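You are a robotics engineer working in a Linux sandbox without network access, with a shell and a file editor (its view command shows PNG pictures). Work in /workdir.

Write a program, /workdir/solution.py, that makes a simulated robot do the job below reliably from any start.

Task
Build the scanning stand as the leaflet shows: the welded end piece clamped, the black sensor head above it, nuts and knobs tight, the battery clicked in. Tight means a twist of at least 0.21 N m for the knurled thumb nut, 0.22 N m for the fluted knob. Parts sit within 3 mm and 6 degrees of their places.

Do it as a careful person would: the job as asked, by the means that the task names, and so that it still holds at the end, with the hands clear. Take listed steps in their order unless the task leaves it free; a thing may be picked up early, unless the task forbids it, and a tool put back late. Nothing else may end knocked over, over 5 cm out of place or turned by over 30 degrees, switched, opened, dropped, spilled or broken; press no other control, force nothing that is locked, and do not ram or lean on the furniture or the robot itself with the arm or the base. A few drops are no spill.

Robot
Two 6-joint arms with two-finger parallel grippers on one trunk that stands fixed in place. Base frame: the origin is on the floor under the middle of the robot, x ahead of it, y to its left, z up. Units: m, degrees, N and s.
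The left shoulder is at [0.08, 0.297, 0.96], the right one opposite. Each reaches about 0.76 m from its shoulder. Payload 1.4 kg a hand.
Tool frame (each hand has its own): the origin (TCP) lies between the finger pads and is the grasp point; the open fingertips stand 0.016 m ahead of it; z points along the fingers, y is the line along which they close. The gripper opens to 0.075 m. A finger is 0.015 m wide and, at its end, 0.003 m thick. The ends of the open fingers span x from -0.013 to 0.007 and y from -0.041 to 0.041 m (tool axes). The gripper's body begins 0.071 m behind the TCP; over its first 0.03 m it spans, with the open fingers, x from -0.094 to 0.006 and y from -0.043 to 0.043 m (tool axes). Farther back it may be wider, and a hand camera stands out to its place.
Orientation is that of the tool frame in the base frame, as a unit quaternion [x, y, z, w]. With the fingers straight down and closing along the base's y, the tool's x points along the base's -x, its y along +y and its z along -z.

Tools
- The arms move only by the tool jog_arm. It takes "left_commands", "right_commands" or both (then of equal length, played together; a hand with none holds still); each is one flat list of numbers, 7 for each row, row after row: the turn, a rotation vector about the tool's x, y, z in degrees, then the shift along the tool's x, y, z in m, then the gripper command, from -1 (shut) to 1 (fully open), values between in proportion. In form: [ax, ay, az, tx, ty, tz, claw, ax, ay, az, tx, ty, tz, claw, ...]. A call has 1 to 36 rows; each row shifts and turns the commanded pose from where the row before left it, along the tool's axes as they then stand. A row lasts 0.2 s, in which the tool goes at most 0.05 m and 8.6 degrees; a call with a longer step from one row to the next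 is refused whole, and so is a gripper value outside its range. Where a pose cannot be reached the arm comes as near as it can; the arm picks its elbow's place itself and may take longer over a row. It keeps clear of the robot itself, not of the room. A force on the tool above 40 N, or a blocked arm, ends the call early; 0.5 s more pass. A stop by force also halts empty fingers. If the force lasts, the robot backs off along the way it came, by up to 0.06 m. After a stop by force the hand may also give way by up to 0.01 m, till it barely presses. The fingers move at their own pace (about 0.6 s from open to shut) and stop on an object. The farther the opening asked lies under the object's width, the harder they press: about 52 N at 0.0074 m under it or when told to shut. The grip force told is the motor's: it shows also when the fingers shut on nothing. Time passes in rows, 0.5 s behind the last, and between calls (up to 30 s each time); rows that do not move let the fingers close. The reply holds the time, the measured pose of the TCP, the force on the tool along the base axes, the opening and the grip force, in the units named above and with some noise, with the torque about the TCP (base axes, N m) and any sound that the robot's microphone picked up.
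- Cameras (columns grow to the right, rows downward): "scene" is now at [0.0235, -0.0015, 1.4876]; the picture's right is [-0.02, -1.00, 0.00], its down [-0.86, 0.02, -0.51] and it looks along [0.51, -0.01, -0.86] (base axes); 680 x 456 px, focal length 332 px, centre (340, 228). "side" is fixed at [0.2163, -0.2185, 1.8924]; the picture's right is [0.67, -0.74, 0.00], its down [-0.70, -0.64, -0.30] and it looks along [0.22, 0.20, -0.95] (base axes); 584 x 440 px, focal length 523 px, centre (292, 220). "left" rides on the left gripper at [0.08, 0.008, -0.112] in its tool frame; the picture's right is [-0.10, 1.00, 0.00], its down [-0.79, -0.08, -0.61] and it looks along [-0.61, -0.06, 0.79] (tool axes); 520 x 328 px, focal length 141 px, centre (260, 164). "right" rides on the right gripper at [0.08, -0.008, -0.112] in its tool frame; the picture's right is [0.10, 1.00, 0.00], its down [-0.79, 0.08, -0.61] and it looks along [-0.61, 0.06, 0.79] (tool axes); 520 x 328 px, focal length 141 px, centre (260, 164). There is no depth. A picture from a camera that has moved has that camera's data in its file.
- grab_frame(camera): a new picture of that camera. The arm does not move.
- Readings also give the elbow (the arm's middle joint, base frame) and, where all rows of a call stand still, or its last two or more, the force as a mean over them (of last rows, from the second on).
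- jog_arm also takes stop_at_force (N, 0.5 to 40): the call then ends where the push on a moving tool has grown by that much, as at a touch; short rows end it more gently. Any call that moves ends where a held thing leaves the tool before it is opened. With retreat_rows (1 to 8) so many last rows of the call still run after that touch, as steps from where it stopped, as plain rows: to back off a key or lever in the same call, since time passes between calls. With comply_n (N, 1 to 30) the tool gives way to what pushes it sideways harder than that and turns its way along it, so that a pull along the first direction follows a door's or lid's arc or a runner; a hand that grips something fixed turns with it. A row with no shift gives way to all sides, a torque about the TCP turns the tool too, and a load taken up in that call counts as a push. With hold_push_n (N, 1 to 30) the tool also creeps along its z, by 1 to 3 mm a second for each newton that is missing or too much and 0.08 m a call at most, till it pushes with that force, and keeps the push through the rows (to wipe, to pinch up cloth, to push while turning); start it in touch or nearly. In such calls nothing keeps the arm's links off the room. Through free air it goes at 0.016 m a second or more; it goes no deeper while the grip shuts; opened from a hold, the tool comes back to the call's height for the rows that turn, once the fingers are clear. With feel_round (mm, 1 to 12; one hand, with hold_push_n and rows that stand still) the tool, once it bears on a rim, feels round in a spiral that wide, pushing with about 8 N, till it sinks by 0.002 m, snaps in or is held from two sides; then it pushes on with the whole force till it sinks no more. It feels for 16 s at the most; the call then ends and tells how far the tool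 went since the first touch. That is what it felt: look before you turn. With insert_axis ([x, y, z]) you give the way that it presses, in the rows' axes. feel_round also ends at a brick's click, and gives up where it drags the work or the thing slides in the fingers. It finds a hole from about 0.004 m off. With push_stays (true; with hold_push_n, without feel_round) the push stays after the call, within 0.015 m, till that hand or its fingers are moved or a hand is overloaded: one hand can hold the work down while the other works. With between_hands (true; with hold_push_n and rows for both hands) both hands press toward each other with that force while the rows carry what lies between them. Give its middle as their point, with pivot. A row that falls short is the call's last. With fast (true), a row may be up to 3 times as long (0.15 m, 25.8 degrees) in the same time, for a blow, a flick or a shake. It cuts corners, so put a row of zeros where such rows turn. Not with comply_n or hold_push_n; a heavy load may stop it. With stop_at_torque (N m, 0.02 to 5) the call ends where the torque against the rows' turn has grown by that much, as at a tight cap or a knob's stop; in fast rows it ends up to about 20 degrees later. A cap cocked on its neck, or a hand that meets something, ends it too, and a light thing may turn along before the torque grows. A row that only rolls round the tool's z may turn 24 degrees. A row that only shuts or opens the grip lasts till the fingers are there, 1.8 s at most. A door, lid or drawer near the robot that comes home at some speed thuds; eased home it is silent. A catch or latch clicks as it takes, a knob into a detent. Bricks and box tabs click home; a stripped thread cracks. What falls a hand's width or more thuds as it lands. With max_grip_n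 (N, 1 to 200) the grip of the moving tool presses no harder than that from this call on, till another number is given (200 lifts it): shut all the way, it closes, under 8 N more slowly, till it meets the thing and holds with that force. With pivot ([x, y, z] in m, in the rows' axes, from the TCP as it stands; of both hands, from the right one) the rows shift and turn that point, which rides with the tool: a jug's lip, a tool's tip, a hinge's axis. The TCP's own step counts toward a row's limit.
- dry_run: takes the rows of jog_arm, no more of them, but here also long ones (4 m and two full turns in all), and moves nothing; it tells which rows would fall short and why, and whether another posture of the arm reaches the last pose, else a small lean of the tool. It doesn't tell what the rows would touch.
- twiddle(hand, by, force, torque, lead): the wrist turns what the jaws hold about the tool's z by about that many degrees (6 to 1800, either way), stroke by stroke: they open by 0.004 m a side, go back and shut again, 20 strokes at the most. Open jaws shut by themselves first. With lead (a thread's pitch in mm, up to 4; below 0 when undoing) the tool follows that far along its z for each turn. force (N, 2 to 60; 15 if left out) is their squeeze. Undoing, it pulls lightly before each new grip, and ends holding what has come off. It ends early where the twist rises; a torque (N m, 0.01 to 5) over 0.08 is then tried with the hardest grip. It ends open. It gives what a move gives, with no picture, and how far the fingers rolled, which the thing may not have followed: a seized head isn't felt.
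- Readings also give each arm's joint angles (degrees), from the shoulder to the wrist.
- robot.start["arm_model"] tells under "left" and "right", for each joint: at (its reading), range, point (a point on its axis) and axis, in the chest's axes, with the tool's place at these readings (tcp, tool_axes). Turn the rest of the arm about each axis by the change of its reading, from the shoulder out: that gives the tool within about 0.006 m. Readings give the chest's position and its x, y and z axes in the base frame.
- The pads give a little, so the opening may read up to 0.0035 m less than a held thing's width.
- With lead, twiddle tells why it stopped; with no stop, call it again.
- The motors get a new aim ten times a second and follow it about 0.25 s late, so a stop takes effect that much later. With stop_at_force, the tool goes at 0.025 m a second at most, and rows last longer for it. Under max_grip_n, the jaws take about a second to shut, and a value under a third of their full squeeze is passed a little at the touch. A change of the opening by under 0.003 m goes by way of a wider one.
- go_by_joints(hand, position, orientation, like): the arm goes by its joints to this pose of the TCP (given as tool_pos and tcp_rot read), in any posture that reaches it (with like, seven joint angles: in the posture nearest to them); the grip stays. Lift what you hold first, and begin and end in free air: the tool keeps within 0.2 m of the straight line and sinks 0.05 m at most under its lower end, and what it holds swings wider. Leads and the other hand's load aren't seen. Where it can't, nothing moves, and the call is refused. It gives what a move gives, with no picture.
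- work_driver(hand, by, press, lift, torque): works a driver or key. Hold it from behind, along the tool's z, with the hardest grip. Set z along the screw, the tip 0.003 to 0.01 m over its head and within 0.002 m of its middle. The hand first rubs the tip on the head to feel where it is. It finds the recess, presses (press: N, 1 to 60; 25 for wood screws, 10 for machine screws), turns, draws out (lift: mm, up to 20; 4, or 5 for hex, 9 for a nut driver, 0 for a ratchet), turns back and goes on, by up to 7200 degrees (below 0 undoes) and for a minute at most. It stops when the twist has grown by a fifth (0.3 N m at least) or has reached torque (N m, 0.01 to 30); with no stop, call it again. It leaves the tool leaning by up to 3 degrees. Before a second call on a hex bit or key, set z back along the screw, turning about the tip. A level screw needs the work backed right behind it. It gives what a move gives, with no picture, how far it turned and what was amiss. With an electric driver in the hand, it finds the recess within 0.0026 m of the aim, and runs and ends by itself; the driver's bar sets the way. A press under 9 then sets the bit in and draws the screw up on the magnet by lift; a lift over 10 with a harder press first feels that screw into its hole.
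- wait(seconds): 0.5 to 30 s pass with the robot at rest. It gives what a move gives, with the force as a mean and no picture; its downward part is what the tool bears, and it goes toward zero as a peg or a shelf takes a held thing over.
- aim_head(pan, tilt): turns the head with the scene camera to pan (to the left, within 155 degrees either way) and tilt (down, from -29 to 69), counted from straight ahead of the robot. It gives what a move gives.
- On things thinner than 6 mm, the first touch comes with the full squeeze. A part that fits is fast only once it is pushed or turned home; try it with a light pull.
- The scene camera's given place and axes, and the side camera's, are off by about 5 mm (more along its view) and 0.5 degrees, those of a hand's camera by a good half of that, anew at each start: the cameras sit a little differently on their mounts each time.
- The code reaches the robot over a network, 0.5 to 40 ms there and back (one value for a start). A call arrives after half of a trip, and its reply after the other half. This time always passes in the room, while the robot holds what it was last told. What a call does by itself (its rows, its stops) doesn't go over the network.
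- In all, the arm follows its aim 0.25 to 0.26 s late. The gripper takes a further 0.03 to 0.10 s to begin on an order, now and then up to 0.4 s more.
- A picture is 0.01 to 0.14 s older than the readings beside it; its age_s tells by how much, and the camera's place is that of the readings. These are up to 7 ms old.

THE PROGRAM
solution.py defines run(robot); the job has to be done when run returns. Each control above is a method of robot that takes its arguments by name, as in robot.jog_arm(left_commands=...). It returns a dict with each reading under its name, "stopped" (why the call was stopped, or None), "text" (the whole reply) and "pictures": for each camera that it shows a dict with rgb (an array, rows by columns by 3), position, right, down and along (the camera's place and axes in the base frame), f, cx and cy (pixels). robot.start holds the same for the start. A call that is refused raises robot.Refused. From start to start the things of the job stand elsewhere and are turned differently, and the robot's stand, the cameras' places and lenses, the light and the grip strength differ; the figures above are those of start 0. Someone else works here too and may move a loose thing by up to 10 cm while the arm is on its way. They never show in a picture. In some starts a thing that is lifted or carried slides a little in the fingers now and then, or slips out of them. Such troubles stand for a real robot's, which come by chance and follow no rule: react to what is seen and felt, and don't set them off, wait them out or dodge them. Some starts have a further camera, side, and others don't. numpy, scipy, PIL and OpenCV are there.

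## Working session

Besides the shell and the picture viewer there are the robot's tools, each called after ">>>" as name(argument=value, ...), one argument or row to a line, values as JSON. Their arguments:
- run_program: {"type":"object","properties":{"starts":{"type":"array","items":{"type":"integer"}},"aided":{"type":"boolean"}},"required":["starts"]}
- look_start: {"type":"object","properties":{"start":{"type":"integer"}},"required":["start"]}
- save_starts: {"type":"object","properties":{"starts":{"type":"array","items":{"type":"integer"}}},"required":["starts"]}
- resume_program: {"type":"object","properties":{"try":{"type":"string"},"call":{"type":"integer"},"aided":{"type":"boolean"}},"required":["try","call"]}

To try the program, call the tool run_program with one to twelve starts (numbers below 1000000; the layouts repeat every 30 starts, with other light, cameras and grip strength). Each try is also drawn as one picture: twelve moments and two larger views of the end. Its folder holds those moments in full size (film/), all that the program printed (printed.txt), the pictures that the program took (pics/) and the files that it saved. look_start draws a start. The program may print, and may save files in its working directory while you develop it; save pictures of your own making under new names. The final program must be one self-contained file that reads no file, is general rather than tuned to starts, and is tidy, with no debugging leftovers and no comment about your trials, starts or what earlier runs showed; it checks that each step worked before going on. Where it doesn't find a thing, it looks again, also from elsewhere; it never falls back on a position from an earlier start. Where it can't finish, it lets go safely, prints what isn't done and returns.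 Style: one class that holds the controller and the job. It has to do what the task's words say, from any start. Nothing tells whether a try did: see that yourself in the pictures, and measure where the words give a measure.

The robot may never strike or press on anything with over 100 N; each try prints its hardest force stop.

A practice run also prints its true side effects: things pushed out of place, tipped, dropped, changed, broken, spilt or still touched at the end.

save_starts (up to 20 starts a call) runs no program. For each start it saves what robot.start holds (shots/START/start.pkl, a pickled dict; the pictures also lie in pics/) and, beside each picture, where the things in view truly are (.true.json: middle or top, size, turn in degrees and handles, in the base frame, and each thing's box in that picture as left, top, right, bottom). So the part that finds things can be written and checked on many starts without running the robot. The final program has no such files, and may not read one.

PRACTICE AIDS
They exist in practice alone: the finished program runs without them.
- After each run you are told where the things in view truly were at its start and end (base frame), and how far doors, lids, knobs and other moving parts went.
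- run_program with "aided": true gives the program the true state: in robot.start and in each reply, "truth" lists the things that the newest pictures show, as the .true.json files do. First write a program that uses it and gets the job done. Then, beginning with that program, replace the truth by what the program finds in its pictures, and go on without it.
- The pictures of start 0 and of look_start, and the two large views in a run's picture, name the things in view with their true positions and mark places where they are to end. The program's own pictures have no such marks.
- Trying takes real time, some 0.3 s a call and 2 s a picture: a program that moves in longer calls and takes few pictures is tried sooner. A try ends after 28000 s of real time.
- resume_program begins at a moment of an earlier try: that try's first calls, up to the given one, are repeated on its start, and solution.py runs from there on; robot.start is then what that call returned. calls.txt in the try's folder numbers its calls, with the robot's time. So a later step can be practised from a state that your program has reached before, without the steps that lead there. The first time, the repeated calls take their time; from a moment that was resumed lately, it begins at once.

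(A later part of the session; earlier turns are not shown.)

```bash
cd /workdir/dev; cat p81_find.py p82_plan.py p83_handle.py
```

```text
    # --------------------------------------------------- finding parts

    def shots(self, views, without=None):
        """Each view with its colour evidence and with what may hide a part in it."""
        known = self.fixtures[3:] + [(part.kind.shape, part.pose) for part in self.parts
                                     if part is not without]
        shots = []
        for view in views:
            screens = self.fixtures[1:3] + known + view.robot
            if view.colours is None:
                view.colours = colour_maps(view, screens)
            shots.append((view, evidence(view, known + view.robot), screens))
        return shots

    def lacking(self, name):
        return len(KINDS[name].seats) - sum(part.name == name for part in self.parts)

    def spot(self, views, centre, reach, wanted, least=LIKELY):
        """Adds the parts of the wanted kinds that show within reach of the centre."""
        def add(name, score, frame):
            self.parts.append(Record(name=name, kind=KINDS[name], pose=frame, seat=None,
                                     score=score + 0.5 * len(views)))

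        for frame in POST_RACK if 'square post' in wanted else ():
            vacant = all(apart(part.pose[:3, 3], frame[:3, 3]) > 0.015 for part in self.parts)
            if vacant and apart(frame[:3, 3], centre) < reach:
                score, frame = settled(self.shots(views), KINDS['square post'], frame)
                if score > 0.2:
                    add('square post', score + 1, frame)
        for names in SEARCH_ORDER:
            names = [name for name in names
                     if name in wanted and (self.lacking(name) or name != 'square post')]
            shots, found, taken = names and self.shots(views), [], []
            for name in names:
                kind = KINDS[name]
                for blob in blobs(*shots[0][:2], kind, centre, reach)[:len(kind.seats) * 5 - 2]:
                    score, frame = best_pose(shots, kind, *blob)
                    size = cover(views[0], [(kind.shape, frame)], kind.colour).sum() + 1
                    if score > least:
                        found.append((score + 0.3 * np.log(size), score, frame, name))
            for _, score, frame, name in sorted(found, key=lambda one: -one[0]):
                body = [(KINDS[name].shape, frame)]
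                mask = cover(views[0], body)
                if (mask & cover(views[0], taken)).sum() < 0.35 * mask.sum():
                    add(name, score, frame)
                    taken += body
            for name in names:
                while self.lacking(name) < 0:
                    self.drop_from_list(min(self.loose(name), key=lambda part: part.score))

    def loose(self, name=None):
        return [part for part in self.parts if part.seat is None and name in (None, part.name)
                and not any(part is arm.part for arm in self.arms)]

    def drop_from_list(self, part):
        self.parts = [other for other in self.parts if other is not part]

    def lose(self, part, how):
        """Notes that a part has to be looked for anew, and ends the step under way."""
        self.drop_from_list(part)
        self.lost_at = middle_of(part)
        raise RuntimeError(f'the {part.name} {how}')

    def shows(self, views, part):
        """How much the views look like the part where it is thought to be."""
        return settled(self.shots(views, part), part.kind, part.pose)[0]

    def renew(self, views, centre, reach):
        """Finds the loose parts round this point afresh; hidden ones are kept as they were."""
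        stale = [part for part in self.loose() if apart(middle_of(part), centre) < reach]
        for part in stale:
            self.drop_from_list(part)
        colours = [part.kind.colour for part in stale]
        self.spot(views, centre, reach + 0.02, [name for name in KINDS if self.lacking(name)
                                                or KINDS[name].colour in colours])
        for part in stale:
            alone = all(apart(middle_of(part), middle_of(other)) > 0.02 for other in self.loose())
            if alone and self.lacking(part.name) and self.shows(views, part) > -0.35:
                part.score = 0
                self.parts.append(part)

    def measure(self, views, part):
        """Fits a part closely, and lets it lean or stand higher if the views ask for that."""
        shots = self.shots(views, part)
        score, part.pose = settled(shots, part.kind, part.pose, tip=0.3)
        free_score, free = settled(shots, part.kind, part.pose, tip=15, rise=10 * MM)
        free_score, free = settled(shots, part.kind, free, tip=15, rise=10 * MM)
        if free_score > score and angle(free[:3, 2], part.pose[:3, 2]) > 4:
            part.pose = free

    def take_turn(self, arm):
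        """Gets the other arm out of this one's way."""
        for other in self.arms:
            if other is not arm:
                self.park(other)

    def close_views(self, point, size, without=None):
        """Two pictures of a place, from unlike sides, by the nearer hand."""
        arm = min(self.arms, key=lambda one: apart(one.foot[:3, 3], point))
        self.take_turn(arm)
        arm.opening, views = WIDE_OPEN, []
        tools = np.vstack([self.viewpoints(arm, point, near + size, near + size + 0.08,
                                           without=without) for near in (0.13, 0.21, 0.29)])
        if not len(tools):
            raise LookupError('no hand can look there')
        eyes = apply(tools, EYE) - point
        cost = (np.abs(angle(eyes, Z) - 33) / 20 + np.linalg.norm(eyes, axis=1) * 12
                + np.abs(posture(arm, tools) - arm.posture).max(1) / 150)
        for _ in range(2):
            best = np.argmin(cost)
            self.travel(arm, tools[best])
            views.append(self.look(arm))
            cost += 3 * ramp(angle(eyes, eyes[best]), 50, 0)
        return views

    def survey(self, name):
        """Looks for a missing part with the head, then with the hands where least has been seen."""
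        spots = corners_of(np.arange(-0.21, 0.36, 0.02), np.arange(-0.6, 0.61, 0.02), (0.02,))
        spots[:, 2] += ground_height(spots)
        spots = spots[on_table(spots, 0)
                      & ~hidden(self.scene_pose[:3, 3], spots, self.fixtures[3:], 0)]
        doubt, missing = 1.0 + 5 * (apart(spots, self.lost_at) < 0.12), self.lacking(name)
        views, centre, reach, followed = [self.overview()], 0.1 * X, 0.64, []
        for _ in range(16):
            for view in views:
                known = len(self.parts)
                self.spot([view], centre, reach, [name], least=0.25)
                for hint in self.parts[known:]:
                    self.drop_from_list(hint)
                    if all(apart(middle_of(hint), one) > 0.025 for one in followed):
                        followed.append(middle_of(hint))
                        with suppress(LookupError):
                            self.inspect(hint)
                if self.lacking(name) < missing:
                    return
                doubt[in_picture(view, project(view, spots)[0]) & (apart(spots, centre) < reach)
                      & ~hidden(view.pose[:3, 3], spots, self.bodies(alone=True) + view.robot,
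                                0.004)] *= 0.15
            centre = spots[np.argmax((apart(spots[:, None], spots) < 0.08) @ doubt)]
            doubt[apart(spots, centre) < 0.08] *= 0.3
            views, reach = [], 0.2
            with suppress(LookupError):
                views = self.close_views(centre, 0.06)
        raise LookupError(f'a {name} is nowhere to be seen')

    def inspect(self, part):
        """The part as it shows now, from close by, where it was last seen."""
        middle = middle_of(part)
        views = self.close_views(middle + 0.01 * Z, part.kind.shape.radius, part)
        self.drop_from_list(part)
        self.renew(views, middle, 0.06)
        if self.lacking(part.name):
            self.spot(views[::-1], middle, 0.05, [part.name], least=0.5)
        for fresh in sorted(self.loose(part.name), key=lambda one: apart(middle_of(one), middle)):
            if apart(middle_of(fresh), middle) < 0.04:
                self.measure(views, fresh)
                return fresh
        self.lost_at = middle
        raise LookupError(f'the {part.name} is not where it was')

    def find(self, name, near):
        """The loose part of this kind that lies nearest to a point, freshly measured."""
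        if self.lacking(name):
            self.survey(name)
        return self.inspect(min(self.loose(name), key=lambda one: apart(middle_of(one), near)))


    # -------------------------------------------------------- planning

    def pose_costs(self, arm, tools, width, lift, bodies):
        """How awkward it is to grip at each of these tool poses and to come and go from above."""
        costs = np.full(len(tools), np.inf)
        postures = posture(arm, np.array([shifted(tools, up * Z)
                                          for up in (0, 6 * MM, lift / 2, lift)]))
        within = leeway(arm, postures).min(0) > 0
        if within.any():
            postures = postures[:, within]
            free = arm_room(arm, postures, width + 10 * MM, bodies, enough=0.016)
            cost = (3 * ramp(free[1:].min(0), 0.016, 0) ** 3
                    + 2 * ramp(leeway(arm, postures).min(0), 15, 0) ** 2
                    + 2 * ramp(postures[..., 2].min(0) - STRAIGHT, 45, 5) ** 2)
            costs[within] = np.where(free.min(0) > 0.8 * MM, cost, np.inf)
        return costs

    def grip_costs(self, arm, part, frame, grips, fussy=1):
        """For each grip on the part at this pose, the least cost and the tool's pose for it."""
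        bodies, lift = self.bodies(arm, part, alone=True), part.kind.depth + 0.01
        tools = frame @ part.kind.twins @ np.array([grip.tool for grip in grips])[:, None]
        costs = np.zeros(tools.shape[:2]) + [[grip.cost] for grip in grips]
        for width in {grip.width for grip in grips}:
            alike = [grip.width == width for grip in grips]
            costs[alike] += self.pose_costs(arm, tools[alike].reshape(-1, 4, 4), width, lift,
                                            bodies).reshape(sum(alike), -1)
        sight = angle(apply(tools, EYE) - frame[:3, 3], Z)
        costs += fussy * ((sight - 35) / 45) ** 2 + (angle(tools[..., :3, 2], -Z) / 70) ** 2
        return costs.min(1), tools[np.arange(len(grips)), costs.argmin(1)]

    def stations(self, part, rests, count=9):
        """Free poses, on the table or the plate, in which the part can rest for a new grip."""
        shape, bodies = part.kind.shape, self.bodies(None, part, alone=True)
        spots = corners_of(np.arange(-0.185, 0.2, 0.015), np.arange(-0.54, 0.55, 0.015), (0,))
        spots[:, 2] = ground_height(spots)
        free, stations = np.zeros(len(spots)), []
        for level in (0, DECK * MM):
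            on = np.isclose(spots[:, 2], level)
            free[on] = room(spots[on, None] + np.outer((0.004, 0.025, 0.05), Z), 0,
                            higher_than(level, bodies), 0.12)
        merit = (np.minimum(free, shape.radius + 0.025) - 0.05 * apart(spots, -0.08 * X)
                 + self.chance.uniform(0, 0.002, len(spots)))
        rims = spots[:, None] + rim(20, 0, count=8) * MM
        merit[(np.ptp(ground_height(rims), axis=1) > 0) | ~on_table(spots, -0.04)] = -1
        for _ in range(count):
            spot = spots[np.argmax(merit)]
            merit[apart(spots, spot) < 0.075] = -1
            frames = shifted(np.array([frame for frame, _ in rest_poses(part.kind, rests, 22.5)]),
                             spot)
            points = apply(frames, shape.points)
            feet = points[..., 2] < spot[2] + MM
            borne = (np.isclose(ground_height(points), spot[2]) & on_table(points, -0.012)
                     & (apart(points[..., None, :], UNEVEN).min(-1) > 0.008))
            spare = room(apply(frames, shape.marks), 0, higher_than(spot[2], bodies))
            costs = 1 - 30 * spare + 2 * (frames[:, 2, 2] < 0.9) + 5 * (points[..., 2].max(1) > 0.1)
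            firm = (borne | ~feet).all(1) & (spare > 0.008)
            stations += [Record(pose=frame, depth=0, seat=None, cost=cost)
                         for frame, cost in zip(frames[firm], costs[firm])]
        return stations

    def holders(self, part):
        """Empty holes of the plate, or the rack, in which the part can wait for a new grip."""
        frames, depth = [], part.kind.depth
        if part.name in PEGS:
            frames = pose(np.c_[SPARE_HOLES, [PEG_FOOT] * 4] * MM)
        elif part.name == 'square post':
            frames = part.kind.seats
        elif part.name == 'sensor bridge':
            frames, depth = [BRIDGE_RACK], 0
        return [Record(pose=frame, depth=depth, seat=None, cost=0) for frame in frames
                if all(apart(other.pose[:3, 3], frame[:3, 3]) > 0.02 for other in self.parts)]

    def move(self, arm, part, grip, target):
        """The move of a part to a target with this grip, with the part's pose at both ends."""
        start, end = (self.grip_costs(arm, part, frame, [grip], fussy)[1][0]
                      @ inverse(grip.tool) for frame, fussy in ((part.pose, 0.5), (target.pose, 1)))
        return Record(arm=arm, grip=grip, start=start, end=end, depth=target.depth,
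                      seat=target.seat)

    def plan(self, part, goal):
        """The first move on the cheapest way of a part to its goal, with new grips in between."""
        kind, targets = part.kind, [Record(pose=part.pose, cost=0)]
        costs = [[self.grip_costs(arm, part, part.pose, kind.grips, 0.5)[0] for arm in self.arms]]
        stages = ((lambda: [goal], 2.2 * MOVE_COST),
                  (lambda: self.holders(part) or self.stations(part, kind.rests[:1]),
                   6 * MOVE_COST),
                  (lambda: self.stations(part, kind.rests[:2]), np.inf))
        for more, enough in stages:
            targets += more()
            costs += [[self.grip_costs(arm, part, one.pose, kind.grips)[0] for arm in self.arms]
                      for one in targets[len(costs):]]
            table = np.array(costs)
            moves = np.array([(table + row).min((1, 2)) + MOVE_COST + one.cost
                              for row, one in zip(table, targets)])
            total, then = dijkstra(moves, indices=1, return_predecessors=True)
            if total[0] < enough:
                arm, grip = np.unravel_index((table[0] + table[then[0]]).argmin(), table.shape[1:])
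                return self.move(self.arms[arm], part, kind.grips[grip], targets[then[0]])
        return None


    # -------------------------------------------------------- handling

    def approach(self, arm, tool, within=0.8 * MM):
        """Glides to a pose, and makes up for what friction leaves undone."""
        for _ in range(3):
            self.glide(arm, tool)
            if np.linalg.norm(arm.tool[:3, 3] - tool[:3, 3]) < within:
                break

    def track(self, arm, part):
        """Looks whether a part is still where it was, and refines its pose."""
        shots = self.shots([self.look(arm)], part)
        turn = 0.01 if part.kind.round and abs(part.pose[2, 2]) > 0.95 else 2
        best = fit([shots[0][::2]], part.kind.shape, part.pose,
                   np.diag([2 * MM, 2 * MM, MM, 0.3, 0.3, turn]), (5, 4, 3, 2, 2, 2))
        if best.count > 30 and likeness(*shots[0][:2], part.kind, best.pose, shots[0][2])[0] < 0:
            self.lose(part, 'has been moved')
        part.pose = best.pose
        return best

    def pick(self, part, move):
        arm, grip, part.pose = move.arm, move.grip, move.start
        self.take_turn(arm)
        tool, bodies = part.pose @ grip.tool, self.bodies(arm, part)
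        top = apply(part.pose, part.kind.shape.points)[:, 2].max()
        hover = self.raised(arm, tool, max(top + 0.022 - tool[2, 3], 0.025))
        way = posture(arm, between(tool, hover, (0, 0.5, 1)))
        arm.opening = max((min(grip.width + more * MM, WIDE_OPEN) for more in (24, 17, 10)),
                          key=lambda gap: arm_room(arm, way, gap, bodies, enough=0.005).min() // MM)
        self.travel(arm, hover)
        for up in (0.008, 0):
            self.track(arm, part)
            self.approach(arm, shifted(part.pose @ grip.tool, up * Z), 1.5 * MM + up)
        self.open_to(arm, 0, max_grip_n=200)
        if abs(arm.gap - grip.width + MM) > 0.005:
            self.lose(part, 'is not between the fingers')
        hold = inverse(arm.tool) @ part.pose
        point, across = apply(hold, grip.point), hold[:3, :3] @ grip.tool[:3, 1]
        centring = pose(-point[1] * Y, unit(np.cross(across, Y)) * angle(across, Y))
        arm.part, arm.hold, arm.grip = part, about(point, centring) @ hold, grip
        self.lift(arm, part.kind.depth + 0.01, step=0.008)

    def check_hold(self, arm, slack=1.0):
        """Looks how the part sits in the fingers; its distance from the camera does not show."""
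        part, view = arm.part, self.look(arm)
        axes, freedom = arm.tool[:3, :3], np.zeros((6, 5))
        turns = axes * (0.6, 2.0, 0.01 if part.kind.round else 0.5)
        lever = middle_of(part) - apply(part.pose, arm.grip.point)
        freedom[:3, 0] = unit(np.cross(axes[:, 1], middle_of(part) - view.pose[:3, 3])) * 1.5 * MM
        freedom[:3, 1] = axes[:, 1] * 0.5 * MM
        freedom[:, 2:] = np.r_[np.cross(np.radians(turns.T), lever).T, turns]
        down, fits = unit(axes[:, 1] * axes[2, 1] - Z), []
        for slide, swing in [(0, 0), *corners_of((0, 2.5, 5, 8, 12), (0, -6, 6), (0,))[1:, :2]]:
            start = about(apply(part.pose, arm.grip.point),
                          pose(slide * MM * down, swing * axes[:, 1])) @ part.pose
            one = fit([(view, view.robot + self.bodies(arm)[1:])], part.kind.shape, start,
                      freedom * slack, (5, 4, 3, 2, 2, 2))
            fits.append((one.found - 0.03 * slack * one.amounts @ one.amounts
                         - 0.05 * (bool(slide) + bool(swing)), one))
            if fits[0][0] > 0.72:
                break
        best = max(fits, key=lambda one: one[0])[1]
        arm.hold = inverse(arm.tool) @ best.pose
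        self.locate(arm)
        return best

    def carry(self, arm, frame, height, **options):
        """Glides the held part to this height over a pose."""
        self.glide(arm, shifted(frame, height * Z) @ inverse(arm.hold), step=0.004, **options)

    def place(self, move):
        arm, part = move.arm, move.arm.part
        self.check_hold(arm)
        self.travel(arm, self.raised(arm, move.end @ inverse(arm.hold), move.depth + 0.012))
        self.check_hold(arm)
        if move.depth:
            self.insert(arm, move.end)
        else:
            self.carry(arm, move.end, 0.005)
            self.carry(arm, move.end, 0, free=False)
            self.bear(arm, shifted(move.end, offset(part, move.end)), -1.5 * Z)
            if offset(part, move.end)[2] > 0.009:
                raise RuntimeError(f'the {part.name} cannot be set down here')
        self.release(arm)
        part.pose = move.end
        if move.seat is not None:
            self.confirm(arm, part)
            part.seat = move.seat

    def sitting(self, views, part):
        """The part's measured pose if the views show it where it is meant to be, else None."""
        shots = self.shots(views, part)
        best = fit([shot[::2] for shot in shots], part.kind.shape, part.pose,
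                   np.diag([1.5 * MM, 1.5 * MM, 3 * MM, 2, 2, 0.01 if part.kind.round else 2]),
                   (5, 4, 3, 2, 2, 2))
        score = np.mean([likeness(view, maps, part.kind, best.pose, screens)[0]
                         for view, maps, screens in shots])
        near = (np.linalg.norm(apply(best.pose, part.kind.shape.middle) - middle_of(part)) < 0.004
                and np.linalg.norm(turn_between(part.pose, best.pose)) < 5.5)
        self.note = score, best
        return best.pose if near and score > 0.1 else None

    def confirm(self, arm, part):
        """Looks whether a part sits in its seat; one that carries others is measured for them."""
        if part.name not in CARRIERS and self.sitting([self.look(arm)], part) is not None:
            return
        seen = self.sitting(self.close_views(middle_of(part), part.kind.shape.radius, part), part)
        if seen is None:
            raise RuntimeError(f'the {part.name} does not sit in its place')
        if part.name in CARRIERS:
            level = pose((seen - part.pose)[:3, 3] * (1, 1, 0), turn_between(part.pose, seen) * Z)
            change = about(part.pose[:3, 3], level)
            part.pose, self.carrier = change @ part.pose, change @ self.carrier

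    def release(self, arm):
        part = arm.part
        self.bear(arm, part.pose, 0 * Z)
        arm.part = None
        self.open_to(arm, arm.gap + 0.012)
        top = apply(part.pose, part.kind.shape.points)[:, 2].max()
        self.lift(arm, np.clip(top + 0.022 - arm.tool[2, 3], 0.02, 0.04))

    def put_down(self, arm):
        """Sets the held part down at the handiest free place."""
        part = arm.part
        targets = self.holders(part) or self.stations(part, part.kind.rests[:1])
        costs = [self.grip_costs(arm, part, one.pose, [arm.grip])[0] for one in targets]
        self.place(self.move(arm, part, arm.grip, targets[np.argmin(costs)]))
```

```bash
cd /workdir/dev; cat p84_insert.py p85_screw.py p86_fetch.py p87_job.py; cat e11.py
```

```text
    # ------------------------------------------------------- inserting

    def leaning(self, arm, mouth):
        """A way to stroke the held part over the mouth, and its leaning pose there."""
        kind = arm.part.kind
        ways = kind.ways @ mouth[:3, :3].T
        frames = about(apply(mouth, kind.tip), pose(turn=np.cross(Z, ways) * kind.lean)) @ mouth
        costs = self.pose_costs(arm, frames @ inverse(arm.hold), arm.grip.width - 0.008, 0.01,
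                                self.bodies(arm)).clip(None, 9)
        costs -= 0.01 * leeway(arm, posture(arm, frames @ inverse(arm.hold)))
        lever = np.linalg.norm(arm.grip.point - kind.tip)
        costs += np.abs(ways @ arm.tool[:3, 0]) * lever / 0.05
        best = np.argmin(costs + self.chance.uniform(0, 0.7, len(ways)) * (costs < 8))
        return ways[best], frames[best]

    def hook(self, arm, mouth):
        """Strokes the leaning part over the mouth till it catches; False if it slides past."""
        part = arm.part
        way, frame = self.leaning(arm, mouth)
        start = shifted(frame, -RUN_UP * way)
        self.carry(arm, start, 0.009)
        self.carry(arm, start, 0.005, free=False)
        self.check_hold(arm, 0.5)
        self.carry(arm, start, 0, free=False)
        for pull in np.arange(0, 4.6, 0.5):
            off = offset(part, frame)
            if off[2] < -0.004:
                break
            if off @ way > 0.004 + pull * MM:
                return False
            ahead = unit((max(off @ way, 0) + 0.005) * way - off * (1, 1, 0))
            self.bear(arm, shifted(frame, off), pull * ahead - PUSH * Z)
        return True

    def sink(self, arm, goal, strokes=10):
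        """Presses the held part down upright, and works it to and fro wherever it sticks."""
        part, before, stuck = arm.part, np.inf, 0
        while stuck < strokes:
            off = offset(part, goal)
            if off[2] < 0:
                return
            stuck = stuck + 1 if off[2] > before - MM else 0
            before, pull = min(before, off[2]), min(0.7 * stuck, 3)
            way = unit((self.chance.normal(0, 0.5 * MM, 3) - off) * (1, 1, 0))
            twist = about(apply(goal, part.kind.tip), spin(Z, pull * self.chance.uniform(-1, 1)))
            self.bear(arm, shifted(twist @ goal, off), pull * way - (PUSH + 1) * Z, 3)

    def snap(self, arm, goal):
        """Presses the held part down harder and harder, till it is heard to click home."""
        frame = shifted(goal, offset(arm.part, goal))
        for force in (8, 12, 16, 20, 24):
            if not self.clicked:
                self.bear(arm, frame, -force * Z, 3)
        self.bear(arm, frame, 0 * Z)
        return self.clicked

    def insert(self, arm, goal):
        """Works the held part into its seat, and looks whether it is down."""
        part, self.clicked = arm.part, False
        for attempt in range(6):
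            aside = self.chance.normal(0, min(0.5 * attempt, 1.2) * MM, 3) * (1, 1, 0)
            mouth = shifted(goal, aside + part.kind.depth * Z)
            if not part.kind.lean:
                self.carry(arm, mouth, 0.005)
                self.check_hold(arm, 0.5)
                self.carry(arm, mouth, 0, free=False)
            if not part.kind.lean or self.hook(arm, mouth):
                self.sink(arm, goal)
            self.bear(arm, shifted(goal, offset(part, goal)), -PUSH * Z, 3)
            self.check_hold(arm, 0.5)
            if part.name == 'battery' and self.snap(arm, goal):
                return
            off = offset(part, goal)
            sight = unit(middle_of(part) - apply(arm.tool, EYE))
            height = off[2] - sight[2] * (off[:2] @ sight[:2]) / (sight[:2] @ sight[:2] + 0.3)
            if height < max(0.0025, min(attempt, 2) * part.kind.depth / 4):
                self.bear(arm, shifted(goal, off), -8 * Z, 3)
                return
            over = off[2] - part.kind.depth
            if abs(over) < 0.005:
                arm.hold = inverse(arm.tool) @ shifted(part.pose, -0.7 * over * sight / sight[2])
            self.lift(arm, 0.01 - min(over, 0), step=0.004, free=False)
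            self.sync(arm)
        raise RuntimeError(f'the {part.name} does not go into its seat')

    # -------------------------------------------------------- screwing

    def longest_stroke(self, part, seat):
        """The arm, the grip and the part's poses along the best turn that a hand can give it."""
        frames, strokes = seat @ spin(Z, np.arange(720, 0, -8)), []
        for arm in self.arms:
            bodies = self.bodies(arm, part, alone=True)
            for grip in part.kind.grips:
                costs = self.pose_costs(arm, frames @ grip.tool, grip.width, 0.02, bodies)
                run = max(np.split(np.arange(len(frames)), np.flatnonzero(costs > 2.5)), key=len)
                worth = 4 - grip.cost - (angle(grip.tool[:3, 2], -Z) / 40) ** 2
                strokes.append((np.sum(worth - costs[run[1:]]), arm, grip, frames[run[1:]]))
        return max(strokes, key=lambda one: one[0])[1:]

    def height_on_stud(self, arm, part, seat):
        """Looks how far a part on its stud still is above its seat."""
        view = self.look(arm)
        part.pose = fit([(view, view.robot + self.bodies(arm, part)[1:])], part.kind.shape,
                        part.pose, np.diag([0.3 * MM, 0.3 * MM, 3 * MM, 0.1, 0.1, 0.01])).pose
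        height = np.clip(offset(part, seat)[2], -MM, part.kind.thread + 0.004)
        part.pose = shifted(seat, height * Z)
        return height

    @staticmethod
    def twist(arm, part):
        """The torque with which the part resists being done up."""
        return arm.moment[2] + np.cross(arm.tool[:3, 3] - part.pose[:3, 3], arm.force)[2]

    def tighten(self, arm, part, path):
        """Turns along this path till the twist is well over tight; the steps taken, else 0."""
        twists = [0] * 5
        for step in path:
            self.follow(arm, np.array([step, step]), free=False)
            twists.append(self.twist(arm, part))
            if np.mean(twists[-2:]) > FIRM_TWIST or np.mean(twists[-5:]) > 0.8 * FIRM_TWIST:
                return len(twists) - 5
        return 0

    def screw(self, part, seat):
        """Runs a nut or a knob down its stud with a light grip, and does it up with a hard one."""
        arm, grip, frames = self.longest_stroke(part, seat)
        self.take_turn(arm)
        arm.opening, heights = grip.width + 0.009, [np.inf] * 4
        first = shifted(frames[0], offset(part, seat)) @ grip.tool
        self.travel(arm, self.raised(arm, first, 0.025))
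        self.glide(arm, first)
        for _ in range(600 // len(frames)):
            heights.append(self.height_on_stud(arm, part, seat))
            down = heights[-1] < 0.5 * MM or heights[-5] - heights[-1] < 0.04 * MM * len(frames)
            back, path = (posture(arm, shifted(frames, (heights[-1] - lower) * Z) @ grip.tool)
                          for lower in (0, 2 * MM))
            self.open_to(arm, 0, max_grip_n=200 if down else 20)
            if abs(arm.gap - grip.width + MM) > 0.005:
                self.lose(part, 'is not on its stud')
            if down:
                steps = self.tighten(arm, part, path)
            else:
                steps = 0
                self.follow(arm, path, free=False)
            if steps and heights[-1] > 0.004:
                self.follow(arm, back[steps - 1::-1], free=False)
                steps = 1
            elif steps:
                self.follow(arm, back[[max(steps - 2, 0)]], free=False)
                self.open_to(arm, grip.width + 0.009)
                part.pose = seat
                return self.lift(arm, 0.03)
            self.open_to(arm, grip.width + 0.009)
            self.follow(arm, back[steps - 1::-1], free=False)
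        raise RuntimeError(f'the {part.name} does not get tight')


    # -------------------------------------------------------- fetching

    def reaches(self, arm, part, spots, ahead):
        """Free tool poses of all sorts that have one of these spots so far ahead of the TCP."""
        count, uniform = 60000, self.chance.uniform
        tools = (spin(Z, heading(middle_of(part) - arm.foot[:3, 3]))
                 @ spin(Y, uniform(-95, 10, count)) @ spin(X, self.chance.normal(0, 20, count))
                 @ spin(Z, uniform(-117, 117, count)) @ FINGERS_DOWN)
        tools = shifted(tools, self.chance.choice(spots, (2, count)).mean(0)) @ pose(-ahead * Z)
        tools = tools[leeway(arm, posture(arm, tools)) > 0][:4000]
        return tools[arm_room(arm, posture(arm, tools), 0, self.bodies(arm, part, True)) > MM]

    def odd_grips(self, arm, part):
        """Grips from any side on a part that lies out of reach of its usual ones."""
        skin, rises = skin_of(part.kind.shape), np.outer((0, 0.005, 0.01, 0.02), Z)[:, None]
        tools = inverse(part.pose) @ self.reaches(arm, part, apply(part.pose, skin), 0.012)
        grips = [grip for tool in tools if (grip := pinch(skin, tool))]
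        return [grip for grip in sorted(grips, key=lambda one: one.cost)[:200]
                for balls in [hand_balls(0, round(grip.width / MM) + 17)]
                if room(apply(part.pose @ grip.tool, balls[:, :3]) + rises, balls[:, 3],
                        [(part.kind.shape, part.pose)]).min() > MM]

    def presses(self, arm, part):
        """Shut fingertips on a low part, so far beyond its middle that it slides without tipping."""
        skin, middle = apply(part.pose, skin_of(part.kind.shape)), middle_of(part)
        skin = skin[apart(skin, middle + 0.005 * unit(middle - arm.foot[:3, 3])) < 1.5 * MM]
        spot, back = skin[skin[:, 2].argmax()], inverse(part.pose)
        tools = self.reaches(arm, part, [spot + 2 * MM * Z], 0.015)
        tools = tools[angle(tools[:, :3, 2], -Z) < 72][:200] if spot[2] < 0.06 else []
        return [Record(width=0, cost=3.5, point=apply(back, spot), tool=back @ tool)
                for tool in tools]

    def best_grips(self, part):
        """The ways, as (cost, arm, grip), to get hold of a part as it lies, the handiest first."""
        options = []
        for arm in self.arms:
            grips = part.kind.grips + self.odd_grips(arm, part) + self.presses(arm, part)
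            costs = self.grip_costs(arm, part, part.pose, grips, 0)[0]
            options += [(cost, arm, grip) for cost, grip in zip(costs, grips)]
        return sorted(options, key=lambda one: one[0])

    def handiness(self, part, frame):
        """The cost of the best usual grip on the part at this pose."""
        return min(self.grip_costs(arm, part, frame, part.kind.grips, 0)[0].min()
                   for arm in self.arms)

    def threatened(self, part):
        """Whether the stand, as it grows, will get in the way of the hand that takes this part."""
        fixtures, names = self.fixtures, list(KINDS)
        self.fixtures = fixtures + [(KINDS[name].shape, seat)
                                    for name in names[:names.index(part.name)]
                                    for seat in KINDS[name].seats]
        later = self.handiness(part, part.pose)
        if later > 3:
            later = self.best_grips(part)[0][0]
        self.fixtures = fixtures
        return later > 3 and self.best_grips(part)[0][0] < later - 2

    def lifting(self, part, options):
        """A move, with one of these grips, to a place beside the plate where the part is handy."""
        stations = [one for one in self.stations(part, part.kind.rests[:2], 30) + self.holders(part)
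                    if not ground_height(one.pose[None, :3, 3])]
        for cost, arm, grip in [one for one in options if one[2].width and one[0] < np.inf][:8]:
            costs = [self.grip_costs(arm, part, one.pose, [grip], 0)[0][0] + one.cost
                     for one in stations]
            for k in np.argsort(costs)[:40]:
                if costs[k] < np.inf and self.handiness(part, stations[k].pose) < 2:
                    return Record(**vars(self.move(arm, part, grip, stations[k])), cost=cost)
        return None

    def remoteness(self, part):
        """A grid of slides, and how far round the racks the part has still to go after each."""
        grid = corners_of(np.arange(-0.39, 0.07, 0.013), np.arange(-0.26, 0.27, 0.013), (0,))
        spare = room(apply(pose(grid) @ part.pose, part.kind.shape.marks), 0,
                     higher_than(0, self.fixtures))
        steps = apart(grid[:, None], grid)
        costs = steps * (steps < 0.03) * (1 + 8 * ramp(spare, 0.03, 0) ** 3)
        reach = np.min([apart(grid + middle_of(part), arm.foot[:3, 3]) for arm in self.arms], 0)
        return grid, dijkstra(costs, indices=np.flatnonzero(reach < 0.43), min_only=True)

    def dragging(self, part, options):
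        """The slide over the table, under one of these presses, that brings the part nearest."""
        lengths, choices = np.arange(0, 0.125, 0.008), [Record(cost=np.inf)]
        grid, remoteness = self.remoteness(part)
        presses = [one for one in options if not one[2].width and one[0] < np.inf][:6]
        for cost, arm, grip in presses:
            bodies, tool = self.bodies(arm, part, alone=True), part.pose @ grip.tool
            for turn in heading(arm.foot[:3, 3] - middle_of(part)) + np.arange(-105, 106, 15):
                slides = np.outer(lengths, spin(Z, turn)[:3, 0])
                spare = room(apply(pose(slides) @ part.pose, part.kind.shape.marks), 0,
                             higher_than(0, bodies))
                free = (spare > min(spare[0], 0.012) - MM) & np.isfinite(
                    self.pose_costs(arm, pose(slides) @ tool, 0, 0.02, bodies))
                left = remoteness[apart(slides[:, None], grid).argmin(1)]
                gains = (left[0] - left) * np.cumprod(free)
                if gains.max() > 0.015:
                    choices.append(Record(arm=arm, grip=grip, start=part.pose,
                                          end=shifted(part.pose, slides[gains.argmax()]),
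                                          cost=cost + 3 - 40 * gains.max()))
        return min(choices, key=lambda one: one.cost)

    def drag(self, part, move):
        """Draws a part over the table with the shut fingertips."""
        arm, grip, slide = move.arm, move.grip, (move.end - move.start)[:3, 3]
        self.take_turn(arm)
        arm.opening = 0.03
        self.travel(arm, shifted(part.pose @ grip.tool, 0.035 * Z))
        self.track(arm, part)
        arm.opening, tool = 0, part.pose @ grip.tool
        self.approach(arm, shifted(tool, 0.006 * Z), 2 * MM)
        path = posture(arm, pose(np.outer(np.linspace(0, 1, 30), slide)) @ tool)
        path += strain(path, 0.016 * Z, -(PUSH + 1.5 * part.kind.weight) * Z)
        self.follow(arm, np.r_[path[:1], path[:1], path], free=False)
        part.pose = shifted(part.pose, slide)
        self.glide(arm, shifted(tool, slide + 0.03 * Z), step=0.005, free=False)

    def way_nearer(self, part):
        options = self.best_grips(part)
        return (options[0][2].width and self.lifting(part, options)
                or self.dragging(part, options))

    def obstacle(self, part, cost):
        """The loose part, if any, without which this one could be fetched at a much lower cost."""
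        parts, others = self.parts, [one for one in self.loose() if one is not part]
        self.parts = [one for one in parts if one.seat is not None]
        move = self.way_nearer(part)
        self.parts = parts
        if not move.cost < cost - 2 or not others:
            return None
        frames = between(move.start, move.end, np.linspace(0, not move.grip.width, 8))
        joints = posture(move.arm, frames @ move.grip.tool)
        load = np.insert(apply(inverse(move.grip.tool), part.kind.shape.marks), 3, 0.007, 1)
        rooms = [(arm_room(move.arm, joints, move.grip.width + 0.01, [(one.kind.shape, one.pose)],
                           load).clip(0, None) + np.arange(8) * 0.1 * MM).min() for one in others]
        return others[np.argmin(rooms)] if min(rooms) < 0.008 else None

    def fetch(self, part, depth=2):
        """Brings an awkward part nearer, or first takes away what is in the way."""
        move = self.way_nearer(part)
        if depth and (obstacle := self.obstacle(part, move.cost)):
            self.fetch(self.inspect(obstacle), depth - 1)
        elif move.cost == np.inf:
            raise RuntimeError(f'no hand can get at the {part.name}')
        elif move.grip.width:
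            self.pick(part, move)
            self.place(move)
        else:
            self.drag(part, move)


    # -------------------------------------------------------- building

    def let_go(self, arm):
        """Lowers the held part till it touches something, and opens the fingers."""
        drop = apply(arm.part.pose, arm.part.kind.shape.points)[:, 2].min()
        with suppress(*self.mishaps):
            self.glide(arm, shifted(arm.tool, -drop * Z), free=False, stop_at_force=8)
        if arm.part:
            self.release(arm)

    def recover(self):
        """After a mishap: frees the fingers, draws the hands up and puts down what they hold."""
        for arm in self.arms:
            for _ in range(3):
                with suppress(*self.mishaps):
                    if not arm.part and arm.opening < arm.gap + 0.002:
                        self.open_to(arm, arm.gap + 0.012, max_grip_n=200)
                    if arm.tool[2, 3] < self.parking(arm)[2, 3] - 0.01:
                        self.lift(arm, 0.03, step=0.006, free=False)
                if not arm.part:
                    break
                with suppress(*self.mishaps):
                    self.put_down(arm)
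            if arm.part:
                with suppress(*self.mishaps):
                    self.let_go(arm)

    def persist(self, step, *details, tries=7):
        """Does a step, and again after each mishap; tells whether it came off."""
        for _ in range(tries):
            try:
                step(*details)
                return True
            except self.mishaps as mishap:
                print(f'Mishap: {mishap}.')
                self.recover()
        return False

    def lay_out(self, name):
        """Finds all parts of a kind, and fetches those that the growing stand would shut in."""
        for _ in range(10):
            if self.lacking(name):
                self.survey(name)
            elif part := next((one for one in self.loose(name) if self.threatened(one)), None):
                self.fetch(self.inspect(part))
            else:
                return

    def fit_part(self, name, number):
        """Brings a part into its seat, by as many moves as that takes, and makes it fast."""
        kind = KINDS[name]
        seat = self.carrier @ kind.seats[number]
        goal = Record(pose=shifted(seat, kind.thread * Z), depth=kind.depth, seat=number, cost=0)
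        near = seat[:3, 3]
        for _ in range(12):
            for part in self.parts:
                if (part.name, part.seat) == (name, number):
                    return self.screw(part, seat) if kind.thread else None
            part = self.find(name, near)
            move = self.plan(part, goal)
            if move:
                self.pick(part, move)
                self.place(move)
            else:
                self.fetch(part)
            near = middle_of(part)
        raise RuntimeError(f'the {name} cannot be brought to its seat')

    def prepare(self):
        self.find_bench()
        self.spot([self.overview()], 0.1 * X, 0.64, KINDS)

    def build(self):
        """Does the whole job, and prints what is left undone."""
        steps = [(name, number) for name in KINDS for number in range(len(KINDS[name].seats))]
        if self.persist(self.prepare) and all(self.persist(self.calibrate, arm)
                                              for arm in self.arms):
            for name in KINDS:
                self.persist(self.lay_out, name, tries=3)
            while steps and self.persist(self.fit_part, *steps[0]):
                steps.pop(0)
        for arm in self.arms:
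            self.persist(self.park, arm, tries=3)
        for name, number in steps:
            print(f'Not done: {name} {number + 1} is not fitted.')


def run(robot):
    StandBuilder(robot).build()
class Over(BaseException): pass
def run(robot):
    global BENCH
    at=np.r_[robot.start['left_tool_pos'],robot.start['right_tool_pos']]
    k=min(IDS,key=lambda k:np.linalg.norm(at-IDS[k][0])); BENCH=np.array(IDS[k][1]); log('start',k)
    s=Dbg(robot); fit_part=s.fit_part; rec=s.recover
    def capped(*a):
        if s.robot.t>CAP: raise Over
        s.checkpoint(); fit_part(*a)
    def recover():
        rec()
        if s.robot.t>CAP: raise Over
    s.fit_part=capped; s.recover=recover
    try:
        if k in TOP:
            s.prepare()
            for a in s.arms: s.calibrate(a)
            for st in [('square post',0),('square post',1),('sensor bridge',0),('fluted knob',0),('fluted knob',1),('black sensor head',0),('battery',0)]:
                if not s.persist(s.fit_part,*st,tries=3): break
        else:
            s.build()
        log('END',s.robot.t)
    except Over: log('OVER',s.robot.t)
    except Exception: log(traceback.format_exc())
CAP=1100; TOP=(1,9,12,15)
```

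```bash
cd /workdir/dev; cat dbg.py; cat ed.py; cat lg.sh; cat st.py; cat m1.py; ls /workdir; ls /workdir/runs* 2>/dev/null | tail -20
```

```text
import pickle, time, builtins, traceback
np.set_printoptions(precision=1,suppress=True,linewidth=200,floatmode='fixed')
T0 = time.time(); _f = open('out.txt', 'w')
def log(*a): builtins.print(*a, file=_f, flush=True)
def six(T): return np.r_[T[:3,3]*1e3,turn_between(ORIGIN,T)]
class Spy:
    def __init__(s, r): s.r = r; s.start = r.start; s.Refused = r.Refused; s.n = 0; s.t = 0; s.truth = []; s.last = None
    def __getattr__(s, name):
        def call(**k):
            out = getattr(s.r, name)(**k); s.n += 1; s.t = out.get('t', s.t)
            if name == 'grab_frame': s.truth = out.get('truth') or []
            else: s.last = out
            return out
        return call
def short(x):
    if isinstance(x, Record): return getattr(x, 'name', None) or (f'found {x.found:.2f}/{x.count} amt {x.amounts}' if hasattr(x, 'found') else f'{x.arm.name} grip{six(x.grip.tool)} -> {six(x.end)} seat {getattr(x,"seat",0)} c{getattr(x,"cost",0):.1f} q{posture(x.arm,x.end@x.grip.tool)}' if hasattr(x,'end') else f'grip{six(x.tool)}' if hasattr(x, 'width') else f'target{six(x.pose)} seat {x.seat}' if hasattr(x, 'seat') else 'R')
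    if isinstance(x, np.ndarray): return str(six(x) if x.shape == (4, 4) else x * 1e3)
    if isinstance(x, (list, tuple)): return ' '.join(short(y) for y in x)
    return f'{x:.4g}' if isinstance(x, float) else '' if callable(x) or isinstance(x, dict) or x is None else str(x)
class Dbg(StandBuilder):
    def __init__(s, robot): super().__init__(Spy(robot)); s.file = open('log.pkl', 'wb'); s.k = 0; s.depth = 0
    def keep(s, view, **more):
        d = {k: v for k, v in vars(view).items() if k in ('pose', 'focal', 'centre', 'anchored')}
        d['png'] = cv2.imencode('.png', view.rgb.astype(np.uint8))[1]
        d.update(n=s.robot.n, truth=s.robot.truth, parts=[(p.name, p.pose, p.seat) for p in s.parts], leaflet=s.fixtures[-1][1],
                 held=[(a.part.name, a.part.pose) for a in s.arms if a.part],
                 arms=[{k: v for k, v in vars(a).items() if k not in ('part', 'spread')} for a in s.arms], **more)
        pickle.dump(d, s.file); s.file.flush(); s.k += 1
    def look(s, arm, far=False):
        before = arm.tool; v = super().look(arm, far)
        log('  ' * s.depth + f'look#{s.k}', arm.name[0], *([np.r_[(arm.tool[:3,3]-before[:3,3])*1e3, turn_between(before, arm.tool)]] if v.anchored else []))
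        s.keep(v, cam=arm.name); return v
    def overview(s):
        v = super().overview(); log('  ' * s.depth + f'scene#{s.k}'); s.keep(v, cam='scene'); return v
    def read(s, r):
        extra = [l for l in r.get('text', '').split('\n') if l and not l.startswith(('t:', 'left_', 'right_', 'chest', 'head pan', 'stops so far')) and 'allow a turn' not in l]
        if hasattr(s, 'k') and (extra or r.get('stopped')): log('  ' * s.depth + f'!! n{s.robot.n}', r.get('stopped'), '|', ' / '.join(extra)[:400])
        return super().read(r)
    def bear(s, arm, frame, force, rows=2):
        r = super().bear(arm, frame, force, rows); g = getattr(s, 'goal', None)
        if g is not None: log('  ' * s.depth + 'b', force, '>', np.r_[offset(arm.part, g) * 1e3, turn_between(g, arm.part.pose)], f'{arm.force[2]:.1f}')
        return r
    def follow(s, arm, path, free=True, **o):
        d = arm.drag.copy(); r = super().follow(arm, path, free, **o)
        if free and arm.part and arm.part.kind.weight > .9:
            v = strain(arm.posture, apply(arm.hold, arm.part.kind.shape.middle), Z); log('  ' * s.depth + f'weight {((arm.command - arm.joints - arm.ways * DRAG) / DRAG) @ (v / DRAG) / ((v / DRAG) @ (v / DRAG)):.1f}')
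        return r
    def twist(s, arm, part):
        t = super().twist(arm, part); log('  ' * s.depth + f'twist {t:.2f}'); return t
    def height_on_stud(s, arm, part, seat):
        h = super().height_on_stud(arm, part, seat); log('  ' * s.depth + f'height {h*1e3:.1f} t{s.robot.t:.0f}', [(t['centre'][2], t['yaw']) for t in s.robot.truth if t['name'] == part.name and t['centre'][2] > .78]); return h
    def place(s, move):
        s.goal = move.end; a = move.arm
        log('  ' * s.depth + f'place n{s.robot.n} t{s.robot.t:.0f} gap {a.gap*1e3:.1f} force', a.force, 'hold err', six(a.hold @ a.grip.tool)); super().place(move)
    def check_hold(s, arm, slack=1.):
        b = super().check_hold(arm, slack); g = getattr(s, 'goal', ORIGIN)
        log('  ' * s.depth + 'hold', short(b), '>', np.r_[offset(arm.part, g) * 1e3, turn_between(g, arm.part.pose)], f'{arm.force[2]:.1f}'); return b
    def sitting(s, views, part):
        r = super().sitting(views, part); sc, b = s.note
        log('  ' * s.depth + f'sitting {part.name} {r is not None} score {sc:.2f} found {b.found:.2f}/{b.count}', np.r_[-offset(part, b.pose) * 1e3, turn_between(part.pose, b.pose)], s.true(part)); return r
    def true(s, part):
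        T = [(np.array(t['centre']) - BENCH, t['yaw']) for t in s.robot.truth if t['name'] == part.name]
        c, y = min(T, key=lambda t: np.linalg.norm(t[0] - middle_of(part)), default=(None, 0))
        return '' if c is None else f'true-mine {(c - middle_of(part)) * 1e3} yaw {y}'
    def measure(s, views, part):
        super().measure(views, part); log('  ' * s.depth + 'measured', part.name, six(part.pose), f'{part.score:.1f}', s.true(part))
    def checkpoint(s):
        s.read(s.robot.wait(seconds=.5))
        for p in s.parts: del p.kind
        pickle.dump({k: v for k, v in vars(s).items() if k not in ('robot', 'file', 'k', 'depth', 'mishaps') and not callable(v)}, open(f'state{s.robot.n}.pkl', 'wb')); log('CHECKPOINT', s.robot.n, f'real {time.time() - T0:.0f} cpu {time.process_time():.0f}')
        for p in s.parts: p.kind = KINDS[p.name]
    def restore(s, path):
        vars(s).update(pickle.load(open(path, 'rb'))); s.robot.n = int(path.split('state')[-1][:-4])
        for p in s.parts: p.kind = KINDS[p.name]
        s.read(s.robot.start)
def traced(name, entry):
    def call(s, *a, **k):
        if entry: log('  ' * s.depth + f'{name} n{s.robot.n} t{s.robot.t:.0f}', short(a))
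        s.depth += entry
        try: out = getattr(StandBuilder, name)(s, *a, **k)
        except Exception as e:
            if not hasattr(e, 'told'): e.told = 1; log('  ' * s.depth + 'RAISED', name, repr(e), '' if type(e) in (RuntimeError, LookupError) else traceback.format_exc())
            raise
        finally: s.depth -= entry
        if short(out): log('  ' * (s.depth + entry) + name + ' ->', short(out))
        return out
    if hasattr(StandBuilder, name): setattr(Dbg, name, call)
for _n in 'calibrate inspect plan pick insert release screw recover confirm fetch survey fit_part hook sink put_down drag snap let_go'.split(): traced(_n, 1)
for _n in 'track obstacle lifting dragging park lay_out prepare'.split(): traced(_n, 0)
def sub(f,a,b):
    f+='_'
    import glob
    f,=glob.glob('/workdir/dev/'+f+'*.py'); s=open(f).read(); assert s.count(a)==1,(f,s.count(a),a); open(f,'w').write(s.replace(a,b))
def cut(f,a,z,b):
    f+='_'
    import glob
    f,=glob.glob('/workdir/dev/'+f+'*.py'); s=open(f).read(); assert s.count(a)==1,(f,s.count(a),a); i=s.index(a); j=s.index(z,i+1) if z else len(s); open(f,'w').write(s[:i]+b+s[j:])
# lg.sh RUN from to [exclude]
sed -n "/$2/,/$3/p" /workdir/runs/$1/out.txt | grep -v "${4:-^$}" | sed "/^Traceback/,\$d" | grep -v "^  File\|^ *[~^][~^]\|weight\|inspect ->\|plan ->" | sed 's/\.0\b//g; s/\([^ ]\)  */\1 /g; s/\[ /[/g; s/-0\([] ]\)/0\1/g' | cut -c1-${W:-170}
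import sys,glob,re
for f in sorted(sum([glob.glob(f'/workdir/runs/{r}*/out.txt') for r in sys.argv[1:]],[]),key=lambda f:(f.split('_')[0],int(re.search(r'start(\d+)',f)[1]))):
    out=[];last=None;t=0;hooks=0
    for l in open(f):
        m=re.search(r' n\d+ t(\d+)',l)
        if m: t=m[1]
        m=re.match(r'fit_part n\d+ t(\d+) (.*)',l)
        if m and m[2]!=last: last=m[2]; w=last.split(); out.append(f'{w[-2][:3]}{w[-1]}@{m[1]}')
        if re.match(r'\s*insert n',l): hooks=0
        if re.match(r'\s*hook n',l):
            hooks+=1
            if hooks>1: out.append('+')
        m=re.match(r'\s*(survey|fetch|drag|put_down|let_go) n',l)
        if m: out.append(m[1][:4].upper())
        m=re.match(r'\s*RAISED (\w+) (\w+)\((.*)\)',l)
        if m: out.append(f'<{t} {m[1]}: {m[3][1:60].replace("the ","")}>')
        if l.startswith(('OVER','END','Traceback')): out.append(l.strip())
        m=re.search(r'!! n(\d+) (.*?) \| (.*)',l)
        if m and ('leant' in l or 'heard' in l or 'stop' in m[2]): out.append(f'!{(m[3] if m[2]=="None" else m[2])[:34]}')
    print(f.split('/')[3],' '.join(out))
import glob,pickle,time,u,sys
exec(''.join(open(f).read() for f in sorted(glob.glob('/workdir/dev/p[0-9]*.py'))))
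np.set_printoptions(precision=2,suppress=True,linewidth=200,floatmode='fixed',sign=' ')
_s=open('/workdir/dev/m0.py').read(); exec(_s[_s.index('def overlay'):_s.index('def locate')]+_s[_s.index('def sharp'):])
def six(T): return np.r_[T[:3,3]*1e3,turn_between(ORIGIN,T)]
def bench(s):
    P=[t for t in u.truth(s%30) if t['name']=='square post']; return np.array([round(P[0]['centre'][0]-.595,2)+.482,round(min(p['centre'][1] for p in P)-.286,2),.74])
def readlog(run):
    out=[]
    with open(f'/workdir/runs/{run}/log.pkl','rb') as f:
        while True:
            try: d=pickle.load(f)
            except Exception: break
            out.append(Record(**d))
    return out
def full(r):
    v=Record(**vars(r)); v.rgb=cv2.imdecode(r.png,1).astype(np.float32); v.floor=np.float32(.15*v.rgb.mean()+1); v.fields={}
    v.arms=[fixarm(a) for a in r.arms]
    if r.cam in('left','right'): v.arm=v.arms[r.cam=='right']; v.hand=arm_bodies(v.arm)[-1]
    return v
_full=full
def full(r):
    v=_full(r); v.colours=None
    v.robot=[b for a in v.arms for b in (arm_bodies(a) if a.name!=r.cam else arm_bodies(a)[-1:])]
    return v
def mock(l):
    s=StandBuilder.__new__(StandBuilder); s.parts=[]; s.fixtures=[(TABLE,ORIGIN),(PLATE,ORIGIN),(RACKS,ORIGIN),(LEAFLET,l.leaflet)]; s.chance=np.random.default_rng(0)
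    s.arms=[fixarm(a) for a in l.arms]; s.trunk=[(TRUNK,s.arms[0].foot@inverse(s.arms[0].stand))]; return s
def mid(p): return apply(p.pose,p.kind.shape.middle)
def truths(L,s):
    T=[]
    for l in L:
        for t in l.truth:
            n=[k for k in KINDS if k.split()[-1] in t['name']]
            if n and all(np.linalg.norm(np.array(t['centre'])-o['centre'])>.008 for o in T): T.append({**t,'name':n[0],'c':np.array(t['centre'])-bench(s)})
    return T
def fixarm(a):
    a=Record(**{**a,'part':None})
    if a.errors.ndim==2: a.errors=np.r_[a.errors[:6].ravel(),0]; a.posture=posture(a,a.tool)
    return a
def ideal(s,c=0.,short=0.):
    b=StandBuilder.__new__(StandBuilder); b.parts=[]; b.chance=np.random.default_rng(0); W=pose(-bench(s))
    b.fixtures=[(TABLE,ORIGIN),(PLATE,ORIGIN),(RACKS,ORIGIN),(LEAFLET,pose((.2,0,0),30*Y))]; b.trunk=[(TRUNK,W)]
    b.arms=[b.new_arm('left',1),b.new_arm('right',-1)]
    for a in b.arms:
        a.foot=W@a.stand; a.errors=0*USUAL; a.errors[6]=c; a.errors[SHORT]=short; a.joints=np.array([48*a.side,-3,9,-42,0,0.]); a.sides=np.zeros(6); a.gap=.075; b.locate(a)
    return b
def restored(path):
    s=StandBuilder.__new__(StandBuilder); vars(s).update(pickle.load(open(path,'rb')))
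    for p in s.parts: p.kind=KINDS[p.name]
    return s
__pycache__
dev
dev_bak5
dev_bak6
pics
runs
shots
solution.py
start0
v
028_start10
028_start12
028_start15
028_start21
028_start24
028_start27
028_start3
028_start4
028_start9
029_start1
030_start1
030_start10
030_start12
030_start13
030_start15
030_start19
030_start24
030_start28
030_start8
030_start9
```

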